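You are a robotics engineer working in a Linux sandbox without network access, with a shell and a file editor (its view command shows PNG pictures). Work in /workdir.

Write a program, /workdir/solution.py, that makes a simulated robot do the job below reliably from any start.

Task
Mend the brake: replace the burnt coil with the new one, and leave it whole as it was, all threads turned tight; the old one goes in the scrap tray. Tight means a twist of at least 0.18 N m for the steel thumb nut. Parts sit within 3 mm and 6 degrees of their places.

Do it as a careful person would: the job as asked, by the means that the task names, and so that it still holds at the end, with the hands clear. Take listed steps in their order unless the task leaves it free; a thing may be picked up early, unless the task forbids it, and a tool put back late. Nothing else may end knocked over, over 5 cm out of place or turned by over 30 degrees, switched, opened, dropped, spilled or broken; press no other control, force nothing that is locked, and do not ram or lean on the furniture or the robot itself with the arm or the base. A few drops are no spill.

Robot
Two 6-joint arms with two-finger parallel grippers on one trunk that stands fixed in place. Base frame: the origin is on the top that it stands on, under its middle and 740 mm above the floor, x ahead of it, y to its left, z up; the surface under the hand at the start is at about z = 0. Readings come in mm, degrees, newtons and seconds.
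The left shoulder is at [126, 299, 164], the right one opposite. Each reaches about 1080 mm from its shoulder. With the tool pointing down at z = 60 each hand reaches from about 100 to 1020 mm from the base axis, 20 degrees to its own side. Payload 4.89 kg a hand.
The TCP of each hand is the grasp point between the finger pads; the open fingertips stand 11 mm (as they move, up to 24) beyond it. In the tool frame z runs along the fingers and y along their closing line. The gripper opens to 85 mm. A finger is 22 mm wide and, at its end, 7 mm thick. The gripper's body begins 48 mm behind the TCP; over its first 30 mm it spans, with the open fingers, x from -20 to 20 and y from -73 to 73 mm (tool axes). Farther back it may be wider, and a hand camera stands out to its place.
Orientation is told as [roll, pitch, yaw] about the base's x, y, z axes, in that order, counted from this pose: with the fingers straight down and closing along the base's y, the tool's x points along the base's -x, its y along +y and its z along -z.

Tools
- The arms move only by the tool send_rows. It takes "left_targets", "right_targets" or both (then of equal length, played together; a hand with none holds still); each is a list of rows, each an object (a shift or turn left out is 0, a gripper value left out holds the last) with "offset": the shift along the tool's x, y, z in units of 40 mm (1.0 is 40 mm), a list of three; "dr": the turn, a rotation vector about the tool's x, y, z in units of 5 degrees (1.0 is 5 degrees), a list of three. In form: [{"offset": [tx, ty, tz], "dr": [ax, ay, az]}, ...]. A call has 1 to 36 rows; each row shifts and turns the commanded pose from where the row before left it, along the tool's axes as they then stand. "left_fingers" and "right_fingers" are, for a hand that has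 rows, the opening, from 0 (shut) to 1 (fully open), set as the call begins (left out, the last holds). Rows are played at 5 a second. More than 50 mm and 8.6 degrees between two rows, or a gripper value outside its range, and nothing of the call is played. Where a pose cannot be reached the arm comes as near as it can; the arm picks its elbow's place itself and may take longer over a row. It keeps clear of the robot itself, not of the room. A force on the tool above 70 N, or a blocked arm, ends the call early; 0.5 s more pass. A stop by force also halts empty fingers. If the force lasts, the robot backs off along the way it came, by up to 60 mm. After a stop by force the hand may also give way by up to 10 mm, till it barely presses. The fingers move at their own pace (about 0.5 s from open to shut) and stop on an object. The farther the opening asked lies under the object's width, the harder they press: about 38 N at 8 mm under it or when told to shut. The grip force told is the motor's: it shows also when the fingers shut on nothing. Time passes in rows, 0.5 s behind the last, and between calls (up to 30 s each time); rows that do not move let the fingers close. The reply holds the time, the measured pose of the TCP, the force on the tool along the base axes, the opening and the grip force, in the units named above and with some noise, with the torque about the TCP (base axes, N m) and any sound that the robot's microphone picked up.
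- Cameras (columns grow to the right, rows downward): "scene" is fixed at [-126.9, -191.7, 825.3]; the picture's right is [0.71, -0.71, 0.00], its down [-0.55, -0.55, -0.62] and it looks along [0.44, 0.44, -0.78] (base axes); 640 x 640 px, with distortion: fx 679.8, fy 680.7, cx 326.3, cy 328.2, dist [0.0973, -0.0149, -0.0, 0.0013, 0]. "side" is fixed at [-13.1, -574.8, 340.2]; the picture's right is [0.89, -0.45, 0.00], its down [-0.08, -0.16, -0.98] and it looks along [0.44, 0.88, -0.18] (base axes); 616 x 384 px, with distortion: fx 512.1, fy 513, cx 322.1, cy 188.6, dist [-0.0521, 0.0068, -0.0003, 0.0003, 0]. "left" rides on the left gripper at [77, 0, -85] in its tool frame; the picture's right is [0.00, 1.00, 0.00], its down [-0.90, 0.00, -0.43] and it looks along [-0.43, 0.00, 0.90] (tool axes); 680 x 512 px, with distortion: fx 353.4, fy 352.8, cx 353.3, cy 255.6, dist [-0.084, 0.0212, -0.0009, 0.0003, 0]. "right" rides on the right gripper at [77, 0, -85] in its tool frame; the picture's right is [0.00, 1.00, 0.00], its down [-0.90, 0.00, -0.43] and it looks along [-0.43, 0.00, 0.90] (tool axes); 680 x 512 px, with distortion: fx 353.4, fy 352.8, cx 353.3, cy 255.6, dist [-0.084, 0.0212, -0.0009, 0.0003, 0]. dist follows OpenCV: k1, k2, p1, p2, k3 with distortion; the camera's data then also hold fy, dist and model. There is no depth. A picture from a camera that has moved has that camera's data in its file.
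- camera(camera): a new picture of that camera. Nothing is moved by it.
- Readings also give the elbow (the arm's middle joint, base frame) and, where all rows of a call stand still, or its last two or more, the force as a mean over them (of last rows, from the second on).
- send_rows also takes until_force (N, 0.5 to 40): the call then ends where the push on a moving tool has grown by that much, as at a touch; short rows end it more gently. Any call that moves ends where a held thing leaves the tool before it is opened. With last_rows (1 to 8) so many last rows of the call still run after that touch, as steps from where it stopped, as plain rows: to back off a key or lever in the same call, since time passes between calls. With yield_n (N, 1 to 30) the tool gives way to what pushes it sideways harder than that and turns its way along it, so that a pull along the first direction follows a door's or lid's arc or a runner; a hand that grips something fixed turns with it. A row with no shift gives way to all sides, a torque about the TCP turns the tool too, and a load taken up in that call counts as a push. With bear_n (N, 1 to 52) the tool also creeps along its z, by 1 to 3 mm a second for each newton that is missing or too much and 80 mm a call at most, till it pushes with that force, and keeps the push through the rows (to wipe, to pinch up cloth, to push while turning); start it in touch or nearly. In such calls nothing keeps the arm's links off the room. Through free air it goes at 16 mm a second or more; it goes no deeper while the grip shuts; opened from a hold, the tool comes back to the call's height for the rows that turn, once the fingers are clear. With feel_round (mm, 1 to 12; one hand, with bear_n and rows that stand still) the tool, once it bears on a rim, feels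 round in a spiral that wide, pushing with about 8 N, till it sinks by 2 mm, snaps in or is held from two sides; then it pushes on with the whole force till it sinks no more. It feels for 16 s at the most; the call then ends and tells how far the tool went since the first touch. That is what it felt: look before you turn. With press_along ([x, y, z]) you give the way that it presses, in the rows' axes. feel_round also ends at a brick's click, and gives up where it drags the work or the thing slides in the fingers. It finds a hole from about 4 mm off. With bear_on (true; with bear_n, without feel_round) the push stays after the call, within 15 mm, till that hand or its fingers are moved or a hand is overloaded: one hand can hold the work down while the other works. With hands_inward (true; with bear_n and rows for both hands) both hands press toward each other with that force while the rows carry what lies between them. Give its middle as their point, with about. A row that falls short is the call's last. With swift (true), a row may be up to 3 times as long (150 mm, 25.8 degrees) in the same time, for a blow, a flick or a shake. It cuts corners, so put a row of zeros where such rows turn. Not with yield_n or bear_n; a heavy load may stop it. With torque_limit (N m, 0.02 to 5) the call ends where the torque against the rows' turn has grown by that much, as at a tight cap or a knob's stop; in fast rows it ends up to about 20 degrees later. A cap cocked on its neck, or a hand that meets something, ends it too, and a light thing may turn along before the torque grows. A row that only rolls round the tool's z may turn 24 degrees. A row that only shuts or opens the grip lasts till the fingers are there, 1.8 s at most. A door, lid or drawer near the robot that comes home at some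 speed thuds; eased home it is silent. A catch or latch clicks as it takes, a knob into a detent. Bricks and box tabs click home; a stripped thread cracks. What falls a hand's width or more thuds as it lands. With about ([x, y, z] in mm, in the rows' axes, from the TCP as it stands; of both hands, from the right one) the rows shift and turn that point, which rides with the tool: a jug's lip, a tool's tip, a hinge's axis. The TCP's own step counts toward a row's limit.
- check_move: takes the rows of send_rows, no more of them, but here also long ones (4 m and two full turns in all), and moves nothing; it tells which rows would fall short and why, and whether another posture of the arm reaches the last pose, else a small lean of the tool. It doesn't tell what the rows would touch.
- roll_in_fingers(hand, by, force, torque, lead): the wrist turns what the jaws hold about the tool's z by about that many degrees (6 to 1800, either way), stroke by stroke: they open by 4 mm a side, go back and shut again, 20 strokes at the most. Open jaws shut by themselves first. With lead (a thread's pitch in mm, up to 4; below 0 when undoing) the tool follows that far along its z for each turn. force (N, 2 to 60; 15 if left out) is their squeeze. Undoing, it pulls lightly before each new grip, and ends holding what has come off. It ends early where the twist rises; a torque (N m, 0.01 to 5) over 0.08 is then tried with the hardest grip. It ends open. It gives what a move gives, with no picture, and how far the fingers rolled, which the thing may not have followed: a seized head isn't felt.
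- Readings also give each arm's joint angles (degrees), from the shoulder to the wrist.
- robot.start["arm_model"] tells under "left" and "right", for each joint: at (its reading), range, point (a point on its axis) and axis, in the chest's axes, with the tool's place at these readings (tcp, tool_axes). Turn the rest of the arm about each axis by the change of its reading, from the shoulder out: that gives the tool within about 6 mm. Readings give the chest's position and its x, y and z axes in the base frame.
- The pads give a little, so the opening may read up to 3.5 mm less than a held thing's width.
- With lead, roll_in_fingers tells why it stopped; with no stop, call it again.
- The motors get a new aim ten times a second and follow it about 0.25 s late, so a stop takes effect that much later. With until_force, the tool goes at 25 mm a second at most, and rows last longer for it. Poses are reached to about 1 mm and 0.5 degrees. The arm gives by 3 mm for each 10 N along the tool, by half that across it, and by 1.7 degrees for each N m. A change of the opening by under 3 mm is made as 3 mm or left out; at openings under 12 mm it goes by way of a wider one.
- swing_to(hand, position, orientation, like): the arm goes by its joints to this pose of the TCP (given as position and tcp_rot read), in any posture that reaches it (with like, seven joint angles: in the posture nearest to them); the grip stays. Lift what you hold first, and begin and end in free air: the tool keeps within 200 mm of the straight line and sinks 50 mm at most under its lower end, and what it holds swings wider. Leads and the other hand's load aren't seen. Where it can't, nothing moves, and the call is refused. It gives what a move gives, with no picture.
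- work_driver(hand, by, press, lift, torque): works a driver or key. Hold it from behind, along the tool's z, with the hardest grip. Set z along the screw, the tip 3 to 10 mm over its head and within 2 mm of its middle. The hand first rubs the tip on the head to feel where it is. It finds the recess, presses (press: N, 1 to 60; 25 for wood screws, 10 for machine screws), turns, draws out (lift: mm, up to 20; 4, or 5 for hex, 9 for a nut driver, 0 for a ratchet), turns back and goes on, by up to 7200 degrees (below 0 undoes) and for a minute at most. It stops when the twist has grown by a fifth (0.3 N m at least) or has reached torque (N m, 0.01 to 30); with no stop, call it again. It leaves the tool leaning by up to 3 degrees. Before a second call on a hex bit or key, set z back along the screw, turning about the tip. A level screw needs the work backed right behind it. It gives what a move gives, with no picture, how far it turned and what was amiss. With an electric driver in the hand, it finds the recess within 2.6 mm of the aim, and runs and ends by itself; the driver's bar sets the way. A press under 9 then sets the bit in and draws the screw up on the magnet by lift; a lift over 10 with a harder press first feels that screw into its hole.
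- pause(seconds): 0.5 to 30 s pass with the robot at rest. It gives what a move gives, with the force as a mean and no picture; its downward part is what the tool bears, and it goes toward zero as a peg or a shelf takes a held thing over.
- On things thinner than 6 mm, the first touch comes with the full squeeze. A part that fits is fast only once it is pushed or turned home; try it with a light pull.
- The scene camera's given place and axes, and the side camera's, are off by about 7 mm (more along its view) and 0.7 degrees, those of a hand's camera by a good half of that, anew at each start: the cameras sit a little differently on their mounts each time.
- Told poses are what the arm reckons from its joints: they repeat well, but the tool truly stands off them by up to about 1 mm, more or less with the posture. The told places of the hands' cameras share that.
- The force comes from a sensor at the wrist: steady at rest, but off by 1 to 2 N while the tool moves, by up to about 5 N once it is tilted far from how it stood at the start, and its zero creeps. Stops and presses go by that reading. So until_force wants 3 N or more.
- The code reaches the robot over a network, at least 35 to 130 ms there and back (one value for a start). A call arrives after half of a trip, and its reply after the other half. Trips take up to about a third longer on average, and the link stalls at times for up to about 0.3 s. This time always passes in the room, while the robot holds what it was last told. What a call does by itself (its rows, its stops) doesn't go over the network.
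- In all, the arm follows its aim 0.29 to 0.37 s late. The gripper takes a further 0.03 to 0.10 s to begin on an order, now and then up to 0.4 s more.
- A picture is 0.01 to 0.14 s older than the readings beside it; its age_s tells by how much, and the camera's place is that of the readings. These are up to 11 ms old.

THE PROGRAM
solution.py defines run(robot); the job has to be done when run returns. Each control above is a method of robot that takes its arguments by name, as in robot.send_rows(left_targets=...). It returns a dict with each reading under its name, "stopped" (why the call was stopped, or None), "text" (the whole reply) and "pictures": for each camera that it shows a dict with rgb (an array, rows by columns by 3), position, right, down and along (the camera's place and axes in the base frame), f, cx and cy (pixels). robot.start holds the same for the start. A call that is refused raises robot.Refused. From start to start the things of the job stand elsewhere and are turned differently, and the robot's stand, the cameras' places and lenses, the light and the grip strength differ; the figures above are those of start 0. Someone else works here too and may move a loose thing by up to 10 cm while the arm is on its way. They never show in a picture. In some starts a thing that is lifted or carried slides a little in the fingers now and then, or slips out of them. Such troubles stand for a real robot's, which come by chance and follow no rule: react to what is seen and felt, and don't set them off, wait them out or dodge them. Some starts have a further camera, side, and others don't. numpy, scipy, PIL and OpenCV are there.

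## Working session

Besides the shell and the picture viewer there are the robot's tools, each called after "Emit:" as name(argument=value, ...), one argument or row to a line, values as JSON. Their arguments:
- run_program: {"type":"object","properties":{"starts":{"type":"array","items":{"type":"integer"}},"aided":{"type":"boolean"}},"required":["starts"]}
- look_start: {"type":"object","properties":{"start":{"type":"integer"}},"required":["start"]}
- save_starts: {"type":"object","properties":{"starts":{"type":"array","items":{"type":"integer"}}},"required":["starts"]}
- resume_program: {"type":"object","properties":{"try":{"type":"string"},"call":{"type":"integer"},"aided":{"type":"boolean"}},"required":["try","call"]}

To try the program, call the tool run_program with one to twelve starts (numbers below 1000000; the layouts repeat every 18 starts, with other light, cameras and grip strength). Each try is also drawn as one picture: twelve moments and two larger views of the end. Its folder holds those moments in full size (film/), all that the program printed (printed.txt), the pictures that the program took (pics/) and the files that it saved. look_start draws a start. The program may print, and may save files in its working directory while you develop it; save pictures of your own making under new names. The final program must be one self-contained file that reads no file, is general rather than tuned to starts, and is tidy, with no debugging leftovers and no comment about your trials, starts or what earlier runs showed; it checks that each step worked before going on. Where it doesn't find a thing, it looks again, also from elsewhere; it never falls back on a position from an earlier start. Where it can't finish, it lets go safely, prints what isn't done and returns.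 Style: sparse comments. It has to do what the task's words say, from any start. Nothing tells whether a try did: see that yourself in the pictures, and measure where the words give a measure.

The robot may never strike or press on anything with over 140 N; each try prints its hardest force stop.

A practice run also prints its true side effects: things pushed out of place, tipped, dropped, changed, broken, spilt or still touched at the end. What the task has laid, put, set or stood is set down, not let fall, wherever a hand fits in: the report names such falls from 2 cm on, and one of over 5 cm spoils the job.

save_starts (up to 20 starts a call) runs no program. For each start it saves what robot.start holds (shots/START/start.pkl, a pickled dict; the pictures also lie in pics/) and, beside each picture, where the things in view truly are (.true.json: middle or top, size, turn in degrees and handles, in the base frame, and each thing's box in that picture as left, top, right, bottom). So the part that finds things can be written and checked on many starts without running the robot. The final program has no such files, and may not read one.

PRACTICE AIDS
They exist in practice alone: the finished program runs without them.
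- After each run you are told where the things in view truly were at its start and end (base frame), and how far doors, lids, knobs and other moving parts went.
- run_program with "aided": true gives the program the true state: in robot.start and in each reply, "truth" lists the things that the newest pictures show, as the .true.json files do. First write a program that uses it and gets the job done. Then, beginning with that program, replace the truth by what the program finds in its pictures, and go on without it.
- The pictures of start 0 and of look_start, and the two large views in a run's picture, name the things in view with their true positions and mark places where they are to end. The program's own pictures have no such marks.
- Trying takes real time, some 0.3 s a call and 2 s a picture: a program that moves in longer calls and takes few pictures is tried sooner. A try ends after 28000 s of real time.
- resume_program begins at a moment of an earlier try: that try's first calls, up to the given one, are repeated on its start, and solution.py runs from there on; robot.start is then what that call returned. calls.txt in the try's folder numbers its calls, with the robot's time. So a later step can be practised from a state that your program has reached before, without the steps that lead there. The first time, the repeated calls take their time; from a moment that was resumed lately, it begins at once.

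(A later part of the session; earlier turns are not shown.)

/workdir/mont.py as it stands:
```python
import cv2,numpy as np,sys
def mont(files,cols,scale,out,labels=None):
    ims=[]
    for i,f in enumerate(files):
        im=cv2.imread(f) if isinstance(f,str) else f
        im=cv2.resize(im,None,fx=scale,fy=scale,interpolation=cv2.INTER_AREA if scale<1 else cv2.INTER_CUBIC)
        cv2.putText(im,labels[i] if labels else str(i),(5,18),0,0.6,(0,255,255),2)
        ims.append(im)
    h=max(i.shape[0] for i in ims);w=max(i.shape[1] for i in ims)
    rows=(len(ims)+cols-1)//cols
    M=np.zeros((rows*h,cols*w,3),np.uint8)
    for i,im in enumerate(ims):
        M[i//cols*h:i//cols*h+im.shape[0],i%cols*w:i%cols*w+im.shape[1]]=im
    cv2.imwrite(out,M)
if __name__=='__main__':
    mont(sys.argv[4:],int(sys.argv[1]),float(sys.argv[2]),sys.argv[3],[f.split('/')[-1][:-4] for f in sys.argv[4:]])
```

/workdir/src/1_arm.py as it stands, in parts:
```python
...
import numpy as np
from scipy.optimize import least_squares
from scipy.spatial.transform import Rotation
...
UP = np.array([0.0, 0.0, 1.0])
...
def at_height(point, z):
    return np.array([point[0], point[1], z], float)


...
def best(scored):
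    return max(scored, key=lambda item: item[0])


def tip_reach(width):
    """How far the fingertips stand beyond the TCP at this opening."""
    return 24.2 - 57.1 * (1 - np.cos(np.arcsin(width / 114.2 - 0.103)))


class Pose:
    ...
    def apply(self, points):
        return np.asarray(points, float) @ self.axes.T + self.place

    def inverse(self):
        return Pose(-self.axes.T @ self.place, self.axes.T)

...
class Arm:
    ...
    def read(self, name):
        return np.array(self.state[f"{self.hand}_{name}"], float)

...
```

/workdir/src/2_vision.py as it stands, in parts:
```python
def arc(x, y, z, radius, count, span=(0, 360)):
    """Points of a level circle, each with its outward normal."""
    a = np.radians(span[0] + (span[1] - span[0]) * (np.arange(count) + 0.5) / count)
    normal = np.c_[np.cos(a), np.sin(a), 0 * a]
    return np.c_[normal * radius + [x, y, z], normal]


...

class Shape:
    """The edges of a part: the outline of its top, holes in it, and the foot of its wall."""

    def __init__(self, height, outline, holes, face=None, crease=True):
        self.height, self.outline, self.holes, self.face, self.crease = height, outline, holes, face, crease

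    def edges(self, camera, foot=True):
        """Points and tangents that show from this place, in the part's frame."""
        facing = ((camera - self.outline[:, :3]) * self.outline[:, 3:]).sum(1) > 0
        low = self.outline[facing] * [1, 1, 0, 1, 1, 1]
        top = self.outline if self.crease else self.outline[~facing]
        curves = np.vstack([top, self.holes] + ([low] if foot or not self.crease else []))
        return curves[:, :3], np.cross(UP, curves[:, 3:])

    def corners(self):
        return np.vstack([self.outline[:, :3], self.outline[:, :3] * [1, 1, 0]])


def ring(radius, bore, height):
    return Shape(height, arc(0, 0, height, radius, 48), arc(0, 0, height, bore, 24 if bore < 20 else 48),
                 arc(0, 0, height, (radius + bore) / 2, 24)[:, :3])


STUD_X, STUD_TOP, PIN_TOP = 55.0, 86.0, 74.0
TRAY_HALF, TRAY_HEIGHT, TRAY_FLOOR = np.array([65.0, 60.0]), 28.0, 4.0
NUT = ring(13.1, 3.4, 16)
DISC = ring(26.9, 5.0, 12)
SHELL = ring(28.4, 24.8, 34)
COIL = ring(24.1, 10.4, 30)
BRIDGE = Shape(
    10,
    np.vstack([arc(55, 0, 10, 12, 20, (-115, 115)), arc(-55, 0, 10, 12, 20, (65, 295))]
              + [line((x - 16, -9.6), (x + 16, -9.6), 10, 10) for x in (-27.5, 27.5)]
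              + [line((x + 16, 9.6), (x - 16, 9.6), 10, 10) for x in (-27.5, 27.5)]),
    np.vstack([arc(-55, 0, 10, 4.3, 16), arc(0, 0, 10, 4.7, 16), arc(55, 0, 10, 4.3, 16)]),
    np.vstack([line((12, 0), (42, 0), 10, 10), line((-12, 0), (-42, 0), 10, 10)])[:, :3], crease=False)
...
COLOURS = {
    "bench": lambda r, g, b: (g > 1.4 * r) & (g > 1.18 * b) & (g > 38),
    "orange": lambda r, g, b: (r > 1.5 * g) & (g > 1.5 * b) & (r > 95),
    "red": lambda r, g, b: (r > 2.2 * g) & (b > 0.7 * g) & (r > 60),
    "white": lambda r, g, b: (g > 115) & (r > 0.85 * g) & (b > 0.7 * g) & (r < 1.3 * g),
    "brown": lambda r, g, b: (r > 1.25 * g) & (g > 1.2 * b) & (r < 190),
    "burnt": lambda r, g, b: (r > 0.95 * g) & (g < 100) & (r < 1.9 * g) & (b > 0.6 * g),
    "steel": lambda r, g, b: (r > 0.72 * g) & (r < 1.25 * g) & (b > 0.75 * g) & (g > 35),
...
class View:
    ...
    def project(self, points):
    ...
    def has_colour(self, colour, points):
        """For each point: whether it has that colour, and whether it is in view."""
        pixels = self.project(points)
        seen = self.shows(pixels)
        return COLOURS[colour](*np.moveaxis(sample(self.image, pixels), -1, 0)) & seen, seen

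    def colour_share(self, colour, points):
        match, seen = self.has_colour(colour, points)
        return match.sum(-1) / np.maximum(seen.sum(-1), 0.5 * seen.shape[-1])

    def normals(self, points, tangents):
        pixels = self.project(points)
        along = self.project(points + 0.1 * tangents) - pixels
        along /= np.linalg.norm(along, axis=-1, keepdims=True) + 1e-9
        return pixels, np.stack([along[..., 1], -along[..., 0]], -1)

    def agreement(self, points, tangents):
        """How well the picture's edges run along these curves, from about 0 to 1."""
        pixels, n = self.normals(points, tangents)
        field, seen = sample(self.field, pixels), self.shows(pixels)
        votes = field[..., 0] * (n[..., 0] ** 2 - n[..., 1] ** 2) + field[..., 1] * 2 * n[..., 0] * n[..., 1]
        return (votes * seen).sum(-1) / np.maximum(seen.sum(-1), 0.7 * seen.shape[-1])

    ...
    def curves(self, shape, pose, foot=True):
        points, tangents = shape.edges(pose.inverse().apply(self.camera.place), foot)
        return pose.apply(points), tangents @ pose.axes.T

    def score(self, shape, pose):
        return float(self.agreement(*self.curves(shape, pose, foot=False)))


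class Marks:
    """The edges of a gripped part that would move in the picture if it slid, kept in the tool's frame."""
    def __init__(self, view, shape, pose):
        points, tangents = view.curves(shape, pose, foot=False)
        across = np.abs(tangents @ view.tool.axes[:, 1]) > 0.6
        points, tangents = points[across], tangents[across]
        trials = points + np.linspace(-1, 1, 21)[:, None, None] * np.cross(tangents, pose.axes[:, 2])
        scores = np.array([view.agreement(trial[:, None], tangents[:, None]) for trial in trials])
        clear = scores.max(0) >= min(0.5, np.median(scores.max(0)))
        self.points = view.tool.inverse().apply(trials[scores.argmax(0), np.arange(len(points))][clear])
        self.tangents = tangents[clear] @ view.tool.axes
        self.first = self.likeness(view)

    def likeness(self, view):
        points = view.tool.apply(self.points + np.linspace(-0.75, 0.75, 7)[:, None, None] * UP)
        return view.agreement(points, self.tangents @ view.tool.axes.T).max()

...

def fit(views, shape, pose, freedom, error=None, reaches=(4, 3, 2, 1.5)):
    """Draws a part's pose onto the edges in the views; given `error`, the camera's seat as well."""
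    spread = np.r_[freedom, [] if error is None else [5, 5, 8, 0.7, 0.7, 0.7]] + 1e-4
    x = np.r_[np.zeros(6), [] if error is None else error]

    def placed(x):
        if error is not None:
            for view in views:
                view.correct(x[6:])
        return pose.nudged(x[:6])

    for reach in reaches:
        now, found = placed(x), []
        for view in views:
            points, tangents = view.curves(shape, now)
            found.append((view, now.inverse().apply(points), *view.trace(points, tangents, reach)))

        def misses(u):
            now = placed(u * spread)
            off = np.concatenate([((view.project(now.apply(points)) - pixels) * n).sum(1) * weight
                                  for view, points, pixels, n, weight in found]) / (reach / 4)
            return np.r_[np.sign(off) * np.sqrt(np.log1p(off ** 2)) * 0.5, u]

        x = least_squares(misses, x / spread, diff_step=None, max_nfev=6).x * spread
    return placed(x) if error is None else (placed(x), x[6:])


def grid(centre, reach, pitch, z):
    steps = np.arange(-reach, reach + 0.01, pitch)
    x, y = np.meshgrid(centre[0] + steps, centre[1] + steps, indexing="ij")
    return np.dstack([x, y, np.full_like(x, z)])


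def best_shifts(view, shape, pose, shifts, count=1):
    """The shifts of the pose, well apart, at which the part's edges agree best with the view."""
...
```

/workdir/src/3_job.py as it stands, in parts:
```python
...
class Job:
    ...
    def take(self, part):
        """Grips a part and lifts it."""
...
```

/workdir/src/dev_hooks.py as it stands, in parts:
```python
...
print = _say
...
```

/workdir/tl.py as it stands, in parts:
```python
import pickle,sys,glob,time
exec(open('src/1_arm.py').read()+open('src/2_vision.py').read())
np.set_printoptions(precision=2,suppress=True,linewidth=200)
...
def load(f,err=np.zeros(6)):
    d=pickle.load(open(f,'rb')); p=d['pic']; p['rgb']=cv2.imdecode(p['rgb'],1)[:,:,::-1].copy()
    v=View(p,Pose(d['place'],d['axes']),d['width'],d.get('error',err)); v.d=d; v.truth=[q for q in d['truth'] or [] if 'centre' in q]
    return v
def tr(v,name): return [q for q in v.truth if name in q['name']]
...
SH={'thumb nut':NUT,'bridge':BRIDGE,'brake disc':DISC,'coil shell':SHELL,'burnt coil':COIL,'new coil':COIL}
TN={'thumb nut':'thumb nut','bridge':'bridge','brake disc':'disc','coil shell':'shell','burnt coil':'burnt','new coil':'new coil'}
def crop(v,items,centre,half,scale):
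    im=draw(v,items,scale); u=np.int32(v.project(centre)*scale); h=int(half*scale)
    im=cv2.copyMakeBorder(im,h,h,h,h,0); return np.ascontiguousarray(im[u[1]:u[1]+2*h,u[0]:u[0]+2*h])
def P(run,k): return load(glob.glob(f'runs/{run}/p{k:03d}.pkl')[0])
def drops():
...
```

View /workdir/v/a.png

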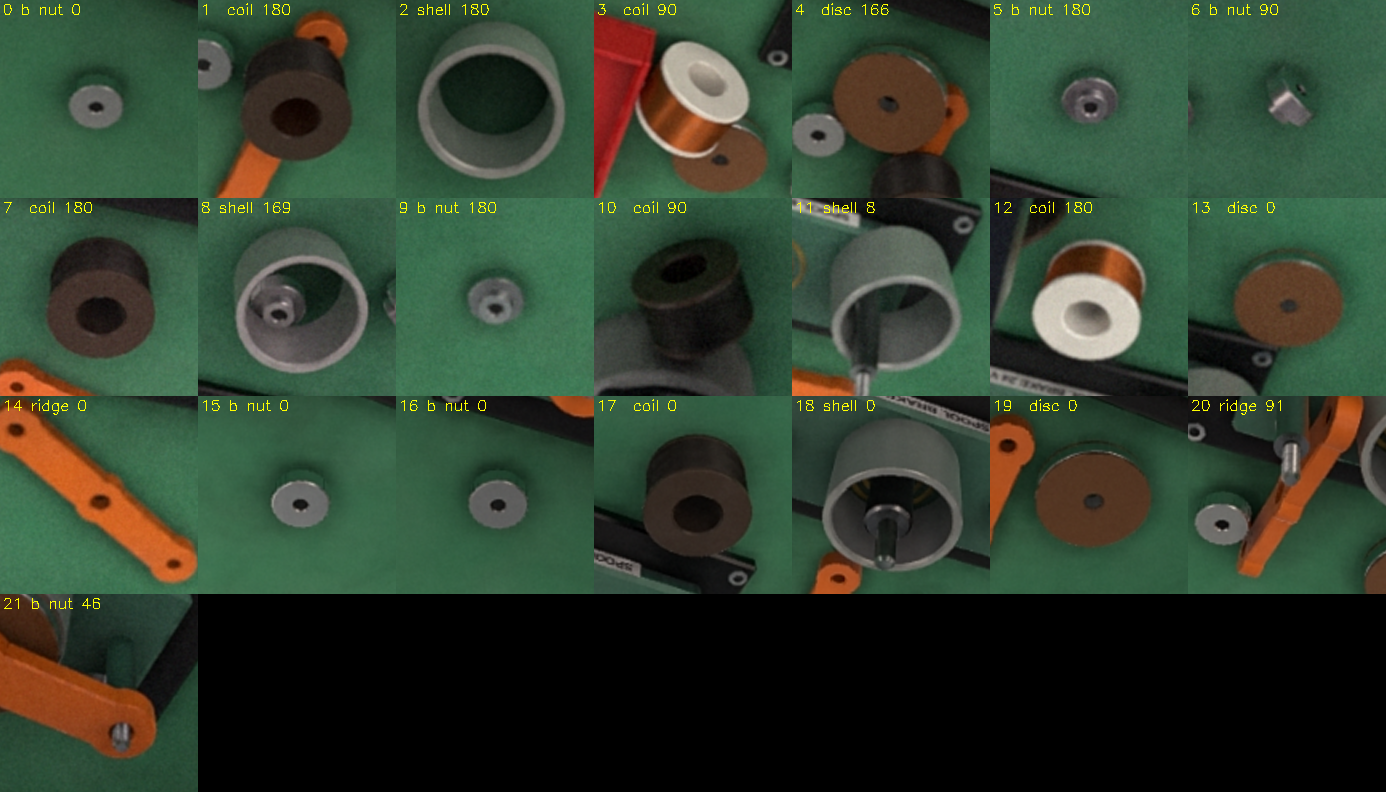

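```bash
cd /workdir && cat > t30.py <<'E'
from tl import *
ims=[]
D=drops()
for i in (5,6,21,9):
    R,name,k,n,c,true,tilt,yaw,others=D[i]
    for j in range(6):
        v=P(R,k+j); im=crop(v,[],np.array(true,float),34,3)
        cv2.putText(im,f'{i} {tilt}',(2,14),0,.5,(0,255,255),1); ims.append(im)
cv2.imwrite('v/a.png',np.vstack([np.hstack(ims[k:k+6]) for k in range(0,len(ims),6)]))
E
python t30.py
```

```text
(no output)
```

View /workdir/v/a.png

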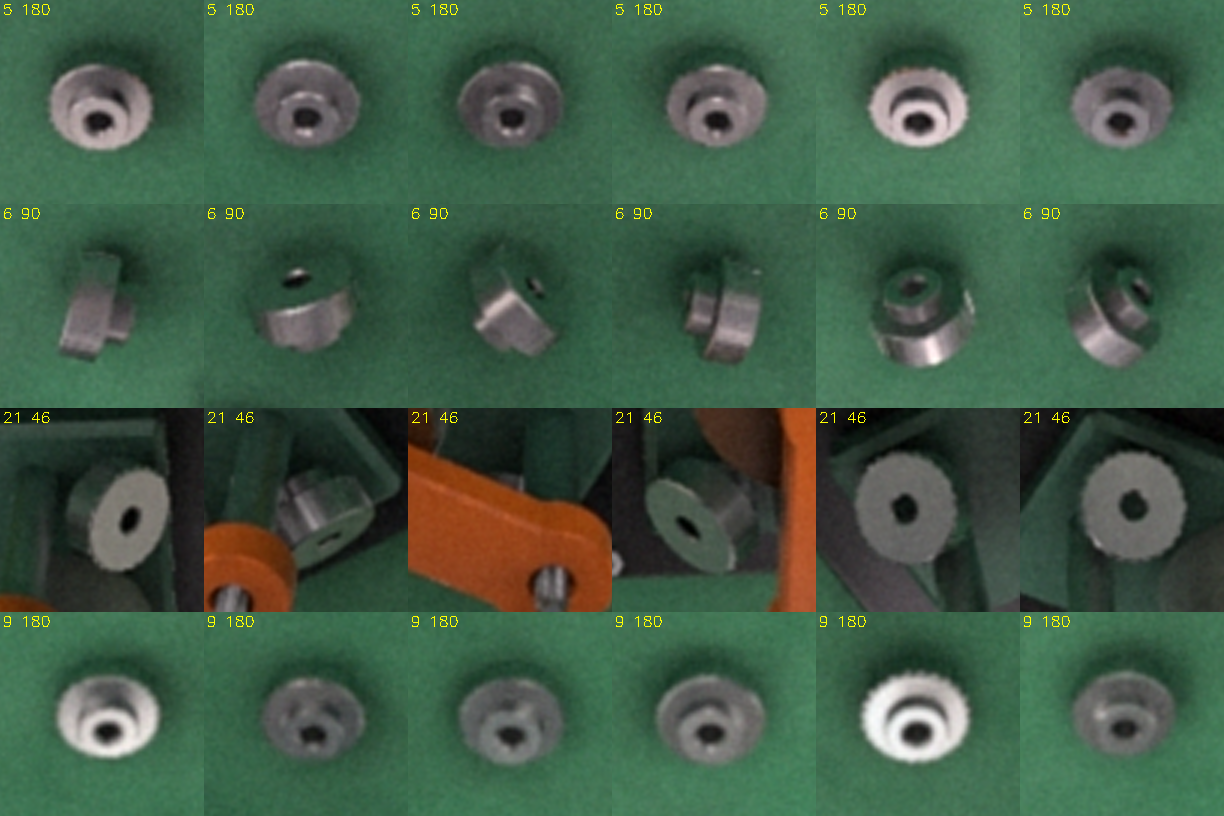

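```bash
cd /workdir && cp -r src src_v2 && python - <<'E'
s=open('src/2_vision.py').read()
a=s.index('class Shape:'); b=s.index('STUD_X, STUD_TOP')
s=s[:a]+'''class Shape:
    """The edges of a part: its outline, drawn up from `base` to `height`, the holes in it, and a hub under it."""

    def __init__(self, height, outline, holes, face=None, crease=True, base=0.0, hub=None):
        self.height, self.outline, self.holes, self.face = height, outline, holes, face
        self.crease, self.base, self.hub = crease, base, hub
        self.middle = UP * (base + height) / 2
        self.radius = np.abs(outline[:, 1]).max()
        self.corners = np.vstack([outline[:, :3], outline[:, :3] - UP * (height - base)] + ([hub.corners] if hub else []))

    def edges(self, camera, far=True):
        """Points and tangents that show from this place, in the part's frame; with `far`, also those of the far end."""
        facing = ((camera - self.outline[:, :3]) * self.outline[:, 3:]).sum(1) > 0
        curves = [np.zeros((0, 6))]
        for z, shows in ((self.height, camera[2] > self.height), (self.base, camera[2] < self.base)):
            shift = np.r_[UP * (z - self.height), 0, 0, 0]
            if shows:
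                curves.append(self.outline[self.crease | ~facing] + shift)
            elif far or not self.crease:
                curves.append(self.outline[facing] + shift)
            if shows and not (self.hub and z == self.base):
                curves.append(self.holes + shift)
        curves = np.vstack(curves)
        edges = curves[:, :3], np.cross(UP, curves[:, 3:])
        if self.hub and camera[2] < self.base:
            return tuple(map(np.vstack, zip(edges, self.hub.edges(camera, far))))
        return edges


def ring(radius, bore, height, **more):
    return Shape(height, arc(0, 0, height, radius, 48 if radius > 10 else 24), arc(0, 0, height, bore, 24 if bore < 20 else 48),
                 arc(0, 0, height, (radius + bore) / 2, 24)[:, :3], **more)


'''+s[b:]
s=s.replace("NUT = ring(13.1, 3.4, 16)","NUT = ring(13.1, 3.4, 16, base=6.3, hub=ring(6.7, 3.4, 6.3))")
s=s.replace("foot=True","far=True").replace("foot=False","far=False").replace("self.camera.place), foot)","self.camera.place), far)")
s=s.replace('''    "white": lambda r, g, b: (g > 115) & (r > 0.85 * g) & (b > 0.7 * g) & (r < 1.3 * g),
''','''    "white": lambda r, g, b: (g > 115) & (r > 0.85 * g) & (b > 0.7 * g) & (r < 1.3 * g),
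    "wound": lambda r, g, b: COLOURS["white"](r, g, b) | ((r > 1.5 * g) & (g > 1.3 * b) & (r > 50)),
''')
s+='''

def solid_places(views, colour, centre, reach, radius):
    """The space that has this colour from most sides, and the places where it is gathered most."""
    space = np.stack([grid(centre, reach, 3, centre[2] + z) for z in range(0, 100, 3)])
    match, seen = np.sum([view.has_colour(colour, space) for view in views], 0)
    solid = (match > 0.6 * seen) & (seen > 1)
    density = gaussian_filter(solid * 1.0, radius / 7) - gaussian_filter(solid * 1.0, radius / 3)
    peaks = (density == maximum_filter(density, int(radius / 2))) & (density > 0.02)
    return space[solid], space[peaks][np.argsort(-density[peaks])]


def ring_turns(both_ways):
    """Axes spread evenly over the upper half of all directions, or over all."""
    k = np.arange(240 if both_ways else 120)
    return Rotation.from_euler("yz", np.c_[np.arccos(1 - k / 120), 2.4 * k]).as_matrix()


def bar_turns(along):
    """Turns of a bar that points roughly this way."""
    yaw, pitch = np.degrees([np.arctan2(along[1], along[0]), -np.arcsin(along[2])])
    angles = [(roll, pitch + up, yaw + left) for roll in range(-75, 91, 15) for up in (-4, 0, 4) for left in (-3, 0, 3)]
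    return Rotation.from_euler("xyz", angles, degrees=True).as_matrix()


def likely_poses(views, shape, centre, turns, count):
    """The poses round a place at which the part's edges agree best with blurred views."""
    pitch = shape.radius / 8
    shifts = np.vstack([grid((0, 0), 6 * pitch, pitch, z * pitch).reshape(-1, 3) for z in range(-9, 5)])
    poses = [Pose(centre - axes @ shape.middle, axes) for axes in turns]
    scores = np.zeros((len(poses), len(shifts)))
    for view in views:
        blur = 0.7 * pitch * view.lens["f"] / np.linalg.norm(view.camera.place - centre)
        field = cv2.GaussianBlur(view.field * (view.hidden == 0)[..., None], (0, 0), blur).view(np.complex64)
        stride = [1, field.shape[1]]
        moved = np.rint(view.project(centre + shifts) - view.project(centre)).astype(int) @ stride
        for score, pose in zip(scores, poses):
            pixels, n = (values[::2] for values in view.normals(*view.curves(shape, pose)))
            votes = field.take(moved[:, None] + np.rint(pixels).astype(int) @ stride, mode="clip")
            score += (votes @ ((n @ [1, -1j]) ** 2).astype(np.complex64)).real / len(n)
    found = []
    for _ in range(count):
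        turn, shift = np.unravel_index(np.argmax(scores), scores.shape)
        found.append(Pose(poses[turn].place + shifts[shift], turns[turn]))
        scores[turns[:, :, 2] @ turns[turn][:, 2] > 0.9] = -1
    return found


def find_fallen(views, shape, colour, centre, reach):
    """A part that may lie in any way on or over the level of `centre`, as (score, pose)."""
    solid, places = solid_places(views, colour, centre, reach, shape.radius)
    for place in places[:8]:
        if shape is BRIDGE:
            near = solid[np.linalg.norm(solid - place, axis=1) < 140]
            along = np.linalg.svd(near - near.mean(0), full_matrices=False)[2][0]
            ends = np.percentile((near - near.mean(0)) @ along, (0.5, 99.5))
            place, turns = near.mean(0) + along * ends.mean(), bar_turns(along)
        else:
            turns = ring_turns(shape.hub is not None)
        fits = [fit(views, shape, pose, [3, 3, 3, 6, 6, 6]) for pose in likely_poses(views, shape, place, turns, 3)]
        yield best((np.mean([view.agreement(*view.curves(shape, pose)) for view in views])
                    * (pose.apply(shape.corners)[:, 2].min() > centre[2] - 3), pose) for pose in fits)
'''
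open('src/2_vision.py','w').write(s)
s=open('src/1_arm.py').read()
s=s.replace("from scipy.optimize","from scipy.ndimage import gaussian_filter, maximum_filter\nfrom scipy.optimize")
open('src/1_arm.py','w').write(s)
E
cat > t31.py <<'E'
from tl import *
CO={'thumb nut':'steel','bridge':'orange','brake disc':'brown','coil shell':'steel','burnt coil':'burnt','new coil':'wound'}
D=drops(); ims=[]
for i in (map(int,sys.argv[1:]) if sys.argv[1:] else range(len(D))):
    R,name,k,n,c,true,tilt,yaw,others=D[i]
    V=[P(R,k+j) for j in range(n)]; sh=SH[name]; t=time.time()
    F=list(find_fallen(V,sh,CO[name],at_height(c,V[0].d['level']),105))
    dist=[np.linalg.norm(p.apply(UP*sh.height/2)-true) for s,p in F]
    j=int(np.argmin(dist)) if F else None
    if j is None: print(i,name,'none'); continue
    print(i,name[-5:],tilt,f'#{j} s {F[j][0]:.2f} d {dist[j]:.1f} tilt {F[j][1].tilt:.0f} | others',[f'{s:.2f}' for q,(s,p) in enumerate(F) if dist[q]>6],f'{time.time()-t:.0f}s',flush=True)
E
python t31.py
```

```text
0 b nut 0 #0 s 0.73 d 2.1 tilt 2 | others ['0.15', '0.00', '0.24', '0.24', '0.14', '0.20', '0.14'] 7s
1  coil 180 #1 s 0.71 d 1.5 tilt 0 | others ['0.00', '0.00', '0.15', '0.15', '0.13', '0.13', '0.76'] 4s
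2 shell 180 #1 s 0.86 d 1.2 tilt 0 | others ['0.00', '0.28', '0.18'] 2s
3  coil 90 #0 s 0.73 d 1.4 tilt 90 | others ['0.00', '0.11', '0.13'] 2s
4  disc 166 #0 s 0.66 d 0.9 tilt 13 | others ['0.00', '0.25', '0.18', '0.09', '0.26', '0.17'] 4s
5 b nut 180 #0 s 0.67 d 1.1 tilt 179 | others ['0.24', '0.26', '0.18', '0.30', '0.18', '0.20', '0.25'] 7s
6 b nut 90 #1 s 0.34 d 0.4 tilt 90 | others ['0.65', '0.17', '0.14', '0.28', '0.25', '0.13', '0.00'] 7s
7  coil 180 #0 s 0.80 d 0.8 tilt 1 | others ['0.00', '0.16', '0.00', '0.00', '0.17', '0.11', '0.34'] 4s
8 shell 169 #0 s 0.88 d 0.6 tilt 10 | others ['0.00', '0.00', '0.26', '0.06', '0.11', '0.09', '0.00'] 4s
9 b nut 180 #0 s 0.65 d 1.6 tilt 179 | others [] 1s
10  coil 90 #0 s 0.35 d 5.7 tilt 85 | others ['0.28', '0.26', '0.00', '0.30', '0.31'] 2s
11 shell 8 #0 s 0.00 d 41.6 tilt 15 | others ['0.00', '0.18', '0.00', '0.14', '0.00', '0.17'] 3s
12  coil 180 #1 s 0.93 d 1.0 tilt 2 | others [] 1s
13  disc 0 #0 s 0.75 d 0.8 tilt 2 | others ['0.00', '0.21'] 1s
14 ridge 0 #0 s 0.90 d 0.6 tilt 0 | others [] 2s
15 b nut 0 #1 s 0.74 d 1.6 tilt 1 | others ['0.18', '0.21', '0.24', '0.21', '0.19', '0.00', '0.20'] 6s
16 b nut 0 #0 s 0.76 d 1.0 tilt 0 | others ['0.71', '0.12', '0.11', '0.00', '0.27', '0.27', '0.18'] 7s
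17  coil 0 #0 s 0.83 d 1.4 tilt 1 | others ['0.00', '0.00', '0.74', '0.00', '0.13'] 3s
18 shell 0 #0 s 0.00 d 42.8 tilt 65 | others ['0.00', '0.00', '0.00', '0.00', '0.00', '0.13', '0.00', '0.10'] 4s
19  disc 0 #0 s 0.77 d 1.3 tilt 1 | others ['0.00', '0.00'] 2s
20 ridge 91 #0 s 0.61 d 1.3 tilt 91 | others [] 3s
21 b nut 46 #0 s 0.60 d 2.0 tilt 44 | others ['0.26', '0.18', '0.24', '0.00', '0.28', '0.00', '0.00'] 7s
```

```bash
cd /workdir && cat > t32.py <<'E'
from tl import *
CO={'thumb nut':'steel','bridge':'orange','brake disc':'brown','coil shell':'steel','burnt coil':'burnt','new coil':'wound'}
D=drops()
for i in (2,8,11,18,1,7,10,17,3,12,4,13,0,6,21):
    R,name,k,n,c,true,tilt,yaw,others=D[i]
    V=[P(R,k+j) for j in range(n)]; sh=SH[name]; r=sh.radius
    centre=at_height(c,V[0].d['level'])
    space = np.stack([grid(centre, 105, 3, centre[2] + z) for z in range(0, 100, 3)])
    match, seen = np.sum([view.has_colour(CO[name], space) for view in V], 0)
    out=[]
    for mode in range(3):
        solid = (match > 0.6 * seen) & (seen > 1)
        if mode==0: f=solid*1.; dens=gaussian_filter(f,r/7)-gaussian_filter(f,r/3)
        if mode==1: f=solid*1.; dens=gaussian_filter(f,r/4.5,mode='constant')-gaussian_filter(f,r/2.5,mode='constant')
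        if mode==2: f=match/np.maximum(seen,2); dens=gaussian_filter(f,r/4.5,mode='nearest')-gaussian_filter(f,r/2.5,mode='nearest')
        peaks = (dens == maximum_filter(dens, int(r / 2))) & (dens > 0.01)
        o=np.argsort(-dens[peaks]); pl=space[peaks][o]; j=np.argmin(np.linalg.norm(pl-true,axis=1))
        out.append(f'#{j}/{len(pl)} {dens[peaks][o][j]:.2f} {np.round((true-pl[j])/r*8).astype(int)}')
    print(i,name[-5:],tilt,' | '.join(out))
E
python t32.py
```

```text
2 shell 180 #1/5 0.28 [-4  0 -8] | #1/2 0.15 [-3  0 -5] | #1/9 0.16 [-1  0 -7]
8 shell 169 #0/8 0.49 [-1  0 -6] | #0/3 0.31 [ 0  0 -3] | #0/12 0.26 [ 0  0 -3]
11 shell 8 #0/8 0.46 [-1 -1 10] | #0/2 0.34 [0 0 2] | #0/7 0.23 [ 0 -2  4]
18 shell 0 #0/15 0.49 [ 0  1 11] | #0/3 0.30 [0 0 3] | #0/12 0.22 [ 0  1 11]
1  coil 180 #1/12 0.53 [2 0 4] | #0/8 0.37 [1 0 1] | #0/15 0.29 [1 0 2]
7  coil 180 #0/17 0.59 [ 0  0 -3] | #0/10 0.40 [ 0  0 -2] | #0/16 0.33 [0 0 0]
10  coil 90 #0/9 0.47 [ 1  0 -4] | #0/2 0.27 [ 3  0 -2] | #0/11 0.20 [ 2  0 -2]
17  coil 0 #0/9 0.57 [ 0  0 -3] | #0/2 0.40 [ 0  0 -2] | #0/16 0.33 [1 0 0]
3  coil 90 #0/4 0.59 [ 1  1 -2] | #0/2 0.35 [ 1  1 -1] | #0/15 0.29 [ 1  1 -2]
12  coil 180 #1/2 0.45 [ 3 -4 -6] | #0/1 0.38 [ 0  0 -2] | #0/6 0.32 [0 0 1]
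4  disc 166 #0/7 0.57 [ 0 -1  0] | #0/5 0.33 [ 0 -2 -2] | #0/13 0.33 [ 0 -2  3]
13  disc 0 #0/4 0.62 [0 0 2] | #0/2 0.28 [ 0  0 -3] | #0/11 0.34 [0 0 2]
0 b nut 0 #0/25 0.62 [ 0  1 -4] | #0/14 0.38 [ 0  1 -4] | #0/43 0.34 [ 0  1 -4]
6 b nut 90 #1/24 0.53 [ 0  0 -3] | #2/12 0.23 [ 0  0 -3] | #1/47 0.24 [ 0  0 -5]
21 b nut 46 #0/29 0.55 [-1  0 -1] | #1/18 0.33 [-1  0 -2] | #1/41 0.21 [-1 -2 -2]
```

```bash
cd /workdir && python - <<'E'
s=open('src/2_vision.py').read()
s=s.replace('''    density = gaussian_filter(solid * 1.0, radius / 7) - gaussian_filter(solid * 1.0, radius / 3)
    peaks = (density == maximum_filter(density, int(radius / 2))) & (density > 0.02)''','''    density = np.subtract(*(gaussian_filter(solid * 1.0, radius / k, mode="constant") for k in (4.5, 2.5)))
    peaks = (density == maximum_filter(density, int(radius / 2))) & (density > 0.05)''')
s=s.replace("for z in range(-9, 5)]","for z in range(-8, 6)]")
a=s.index("        yield best((np.mean(")
s=s[:a]+'''        yield best((credit(views, shape, colour, pose, centre[2]), pose) for pose in fits)
'''
s=s.replace('''def find_fallen(''','''def credit(views, shape, colour, pose, level):
    """How well a pose explains the views; the upper edges count, as the lower ones are lost in shadows and mirror images."""
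    middle = pose.apply(shape.middle)
    inside = middle + 0.85 * (pose.apply(shape.corners) - middle)
    coloured = np.mean([view.colour_share(colour, inside[inside[:, 2] > middle[2]]) for view in views])
    if coloured < 0.3 or pose.apply(shape.corners)[:, 2].min() < level - 3:
        return 0.0
    curves = [(view, *view.curves(shape, pose)) for view in views]
    upper = [view.agreement(points[points[:, 2] > middle[2] - 1], tangents[points[:, 2] > middle[2] - 1])
             for view, points, tangents in curves]
    pose.dbg=(coloured,)
    return float(np.mean(upper))


def find_fallen(''')
open('src/2_vision.py','w').write(s)
E
sed -i "s/tilt {F\[j\]\[1\].tilt:.0f}/tilt {F[j][1].tilt:.0f} col {getattr(F[j][1],\"dbg\",[0])[0]:.2f}/; s/\[f'{s:.2f}' for q/[f'{s:.2f}\/{getattr(p,\"dbg\",[0])[0]:.1f}' for q/; s/if dist\[q\]>6\]/if dist[q]>6 and s>.25]/" t31.py; python t31.py 2>&1 | grep -v Warn
```

```text
0 b nut 0 #0 s 0.84 d 2.1 tilt 2 col 1.00 | others [] 5s
1  coil 180 #0 s 0.79 d 1.5 tilt 0 col 1.00 | others [] 2s
2 shell 180 #1 s 0.90 d 1.2 tilt 0 col 1.00 | others [] 1s
3  coil 90 #0 s 0.75 d 1.5 tilt 90 col 0.77 | others [] 1s
4  disc 166 #0 s 0.72 d 0.9 tilt 13 col 0.99 | others [] 2s
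5 b nut 180 #0 s 0.70 d 1.1 tilt 179 col 0.96 | others ['0.30/0.6'] 5s
6 b nut 90 #2 s 0.42 d 0.4 tilt 90 col 0.79 | others ['0.68/1.0', '0.26/0.6'] 7s
7  coil 180 #0 s 0.79 d 0.8 tilt 0 col 1.00 | others [] 2s
8 shell 169 #0 s 0.92 d 0.6 tilt 10 col 1.00 | others [] 1s
9 b nut 180 #0 s 0.68 d 1.6 tilt 179 col 0.97 | others [] 1s
10  coil 90 #0 s 0.37 d 1.2 tilt 86 col 0.72 | others [] 0s
11 shell 8 #0 s 0.84 d 1.4 tilt 8 col 0.97 | others [] 1s
12  coil 180 #0 s 0.94 d 1.0 tilt 2 col 1.00 | others [] 0s
13  disc 0 #0 s 0.83 d 0.8 tilt 1 col 1.00 | others [] 1s
14 ridge 0 #0 s 0.91 d 0.6 tilt 0 col 0.87 | others [] 1s
15 b nut 0 #1 s 0.85 d 1.5 tilt 1 col 1.00 | others [] 6s
16 b nut 0 #0 s 0.86 d 1.0 tilt 0 col 1.00 | others ['0.81/1.0'] 6s
17  coil 0 #0 s 0.83 d 1.4 tilt 1 col 1.00 | others [] 1s
18 shell 0 #0 s 0.89 d 1.3 tilt 0 col 0.97 | others [] 2s
19  disc 0 #0 s 0.84 d 1.3 tilt 1 col 1.00 | others [] 1s
20 ridge 91 #0 s 0.59 d 1.3 tilt 91 col 0.66 | others [] 2s
21 b nut 46 #1 s 0.57 d 2.0 tilt 43 col 0.76 | others [] 7s
```

```bash
cd /workdir && python - <<'E'
s=open('src/2_vision.py').read()
a=s.index("        self.first = self.likeness(view)"); b=s.index("def fit(")
s=s[:a]+'''
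    def slide(self, view, pads):
        """How the part has slid along the fingers and turned about `pads` since, as a pose in the tool's frame."""
        shifts, turns = np.reshape(np.meshgrid(np.arange(-6, 6.1, 0.25), np.arange(-10, 10.1, 1)), (2, -1))
        axes = Rotation.from_euler("y", turns[:, None], degrees=True).as_matrix()
        places = pads - axes @ pads + shifts[:, None] * UP
        points = view.tool.apply(self.points @ axes.transpose(0, 2, 1) + places[:, None])
        scores = view.agreement(points, self.tangents @ axes.transpose(0, 2, 1) @ view.tool.axes.T)
        k = np.argmax(scores * (1 - 0.02 * np.abs(turns)))
        still = scores[(np.abs(shifts) < 0.6) & (np.abs(turns) < 1.5)].max()
        self.dbg = (still, scores[k], shifts[k], turns[k])
        return Pose(places[k], axes[k]) if scores[k] > 1.3 * still + 0.05 else Pose(np.zeros(3))


'''+s[b:]
open('src/2_vision.py','w').write(s)
E
cat > t33.py <<'E'
from tl import *
rows=[]
for R in sorted(glob.glob('runs/017_start*')+glob.glob('runs/014_start*')):
    prev=None; marks=None
    for f in sorted(glob.glob(R+'/p[0-9]*.pkl')):
        d=pickle.load(open(f,'rb'))
        if d['who']=='study_grip': first=f; marks=None
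        if d.get('held') and d['who'] in('look_past',):
            n=d['held'][0]; sh=SH[n]; held=Pose(*d['held'][1:]); v0=load(first); v=load(f)
            tool=v0.tool
            shifts = np.array([tool.axes @ (x, y, 0) for x in np.arange(-9, 9, 0.25) for y in np.arange(-1, 1.1, 0.25)])
            seen = fit([v0], sh, best_shifts(v0, sh, tool @ held, shifts)[0][1], [2, 2, 0, 0, 0, 2])
            m=Marks(v0,sh,seen); s=m.slide(v,UP*(tip_reach(v.d['width'])-6))
            res=[]
            for e in (v0,v):
                t=sorted(tr(e,TN[n]),key=lambda q:np.linalg.norm(q['centre']-e.tool.place))
                res.append((e.tool.inverse().apply(t[0]['centre']),t[0]['tilt']))
            dd=res[1][0]-res[0][0]; dt=res[1][1]-res[0][1]-(v.tool.axes[2,2]<0)*(np.degrees(np.arccos(-v.tool.axes[2,2]))-np.degrees(np.arccos(min(1,-v0.tool.axes[2,2]))))
            true=abs(dd[2])>1.3 or abs(dt)>1.5; said=np.any(s.place!=0)
            rows.append((n,m.dbg[1]/m.dbg[0],true,said))
            if true or said or m.dbg[1]/m.dbg[0]>1.15: print(R[5:],f[-8:-4],n,'true',dd,round(dt),'|',said,np.round(m.dbg,2))
print(len(rows))
E
python t33.py
```

```text
017_start1 p014 bridge true [-0.66 -0.06  2.29] 3 | False [ 0.74  0.8   1.5  -2.  ]
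017_start1 p016 brake disc true [0.45 0.05 2.  ] 0 | True [0.35 0.77 2.75 0.  ]
017_start11 p027 coil shell true [-0.06  0.08  2.1 ] 0 | True [0.36 0.7  2.75 0.  ]
017_start11 p028 coil shell true [0.11 0.55 2.  ] 0 | True [ 0.28  0.71  3.25 -1.  ]
017_start13 p020 burnt coil true [-0.04 -0.06  0.13] 1 | False [ 0.35  0.45  1.25 -1.  ]
017_start14 p009 thumb nut true [-0.02 -0.42  0.3 ] 0 | True [0.52 0.83 2.   0.  ]
017_start14 p023 coil shell true [ 0.18 -0.68 -0.5 ] 0 | False [ 0.43  0.59 -1.5   1.  ]
017_start14 p042 thumb nut true [ 0.54 -0.33 -2.7 ] 0 | True [-0.06  0.63 -4.25  1.  ]
017_start14 p043 thumb nut true [ 0.25 -0.88 -2.9 ] 0 | True [ 0.14  0.87 -2.5   0.  ]
017_start14 p046 thumb nut true [ 0.47 -0.78  0.2 ] 0 | True [ 0.41  0.78 -1.75  1.  ]
017_start14 p055 thumb nut true [0.06 0.34 0.1 ] 0 | True [ 0.41  0.62 -1.5   1.  ]
017_start14 p066 thumb nut true [-0.38 -0.06  1.8 ] 1 | True [0.37 0.77 2.5  0.  ]
017_start17 p009 thumb nut true [-0.4   0.14 -0.  ] 0 | False [ 0.59  0.76 -1.5   0.  ]
017_start17 p018 coil shell true [-0.1  0.4  1.7] 0 | False [0.55 0.74 1.5  0.  ]
017_start17 p020 burnt coil true [ 0.3 -0.4  1.5] 0 | True [0.43 0.62 1.5  0.  ]
017_start17 p023 new coil true [-0.34 -0.18  0.  ] 0 | False [ 0.59  0.8   1.5  -1.  ]
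017_start17 p025 new coil true [-0.03 -0.38 -0.4 ] 6 | True [ 0.27  0.82  1.25 -7.  ]
017_start17 p041 thumb nut true [-0.27 -1.21 -0.11] 0 | True [0.43 0.69 1.75 0.  ]
017_start17 p044 thumb nut true [ 0.88 -0.07 -0.5 ] 0 | False [0.56 0.76 1.5  0.  ]
109
```

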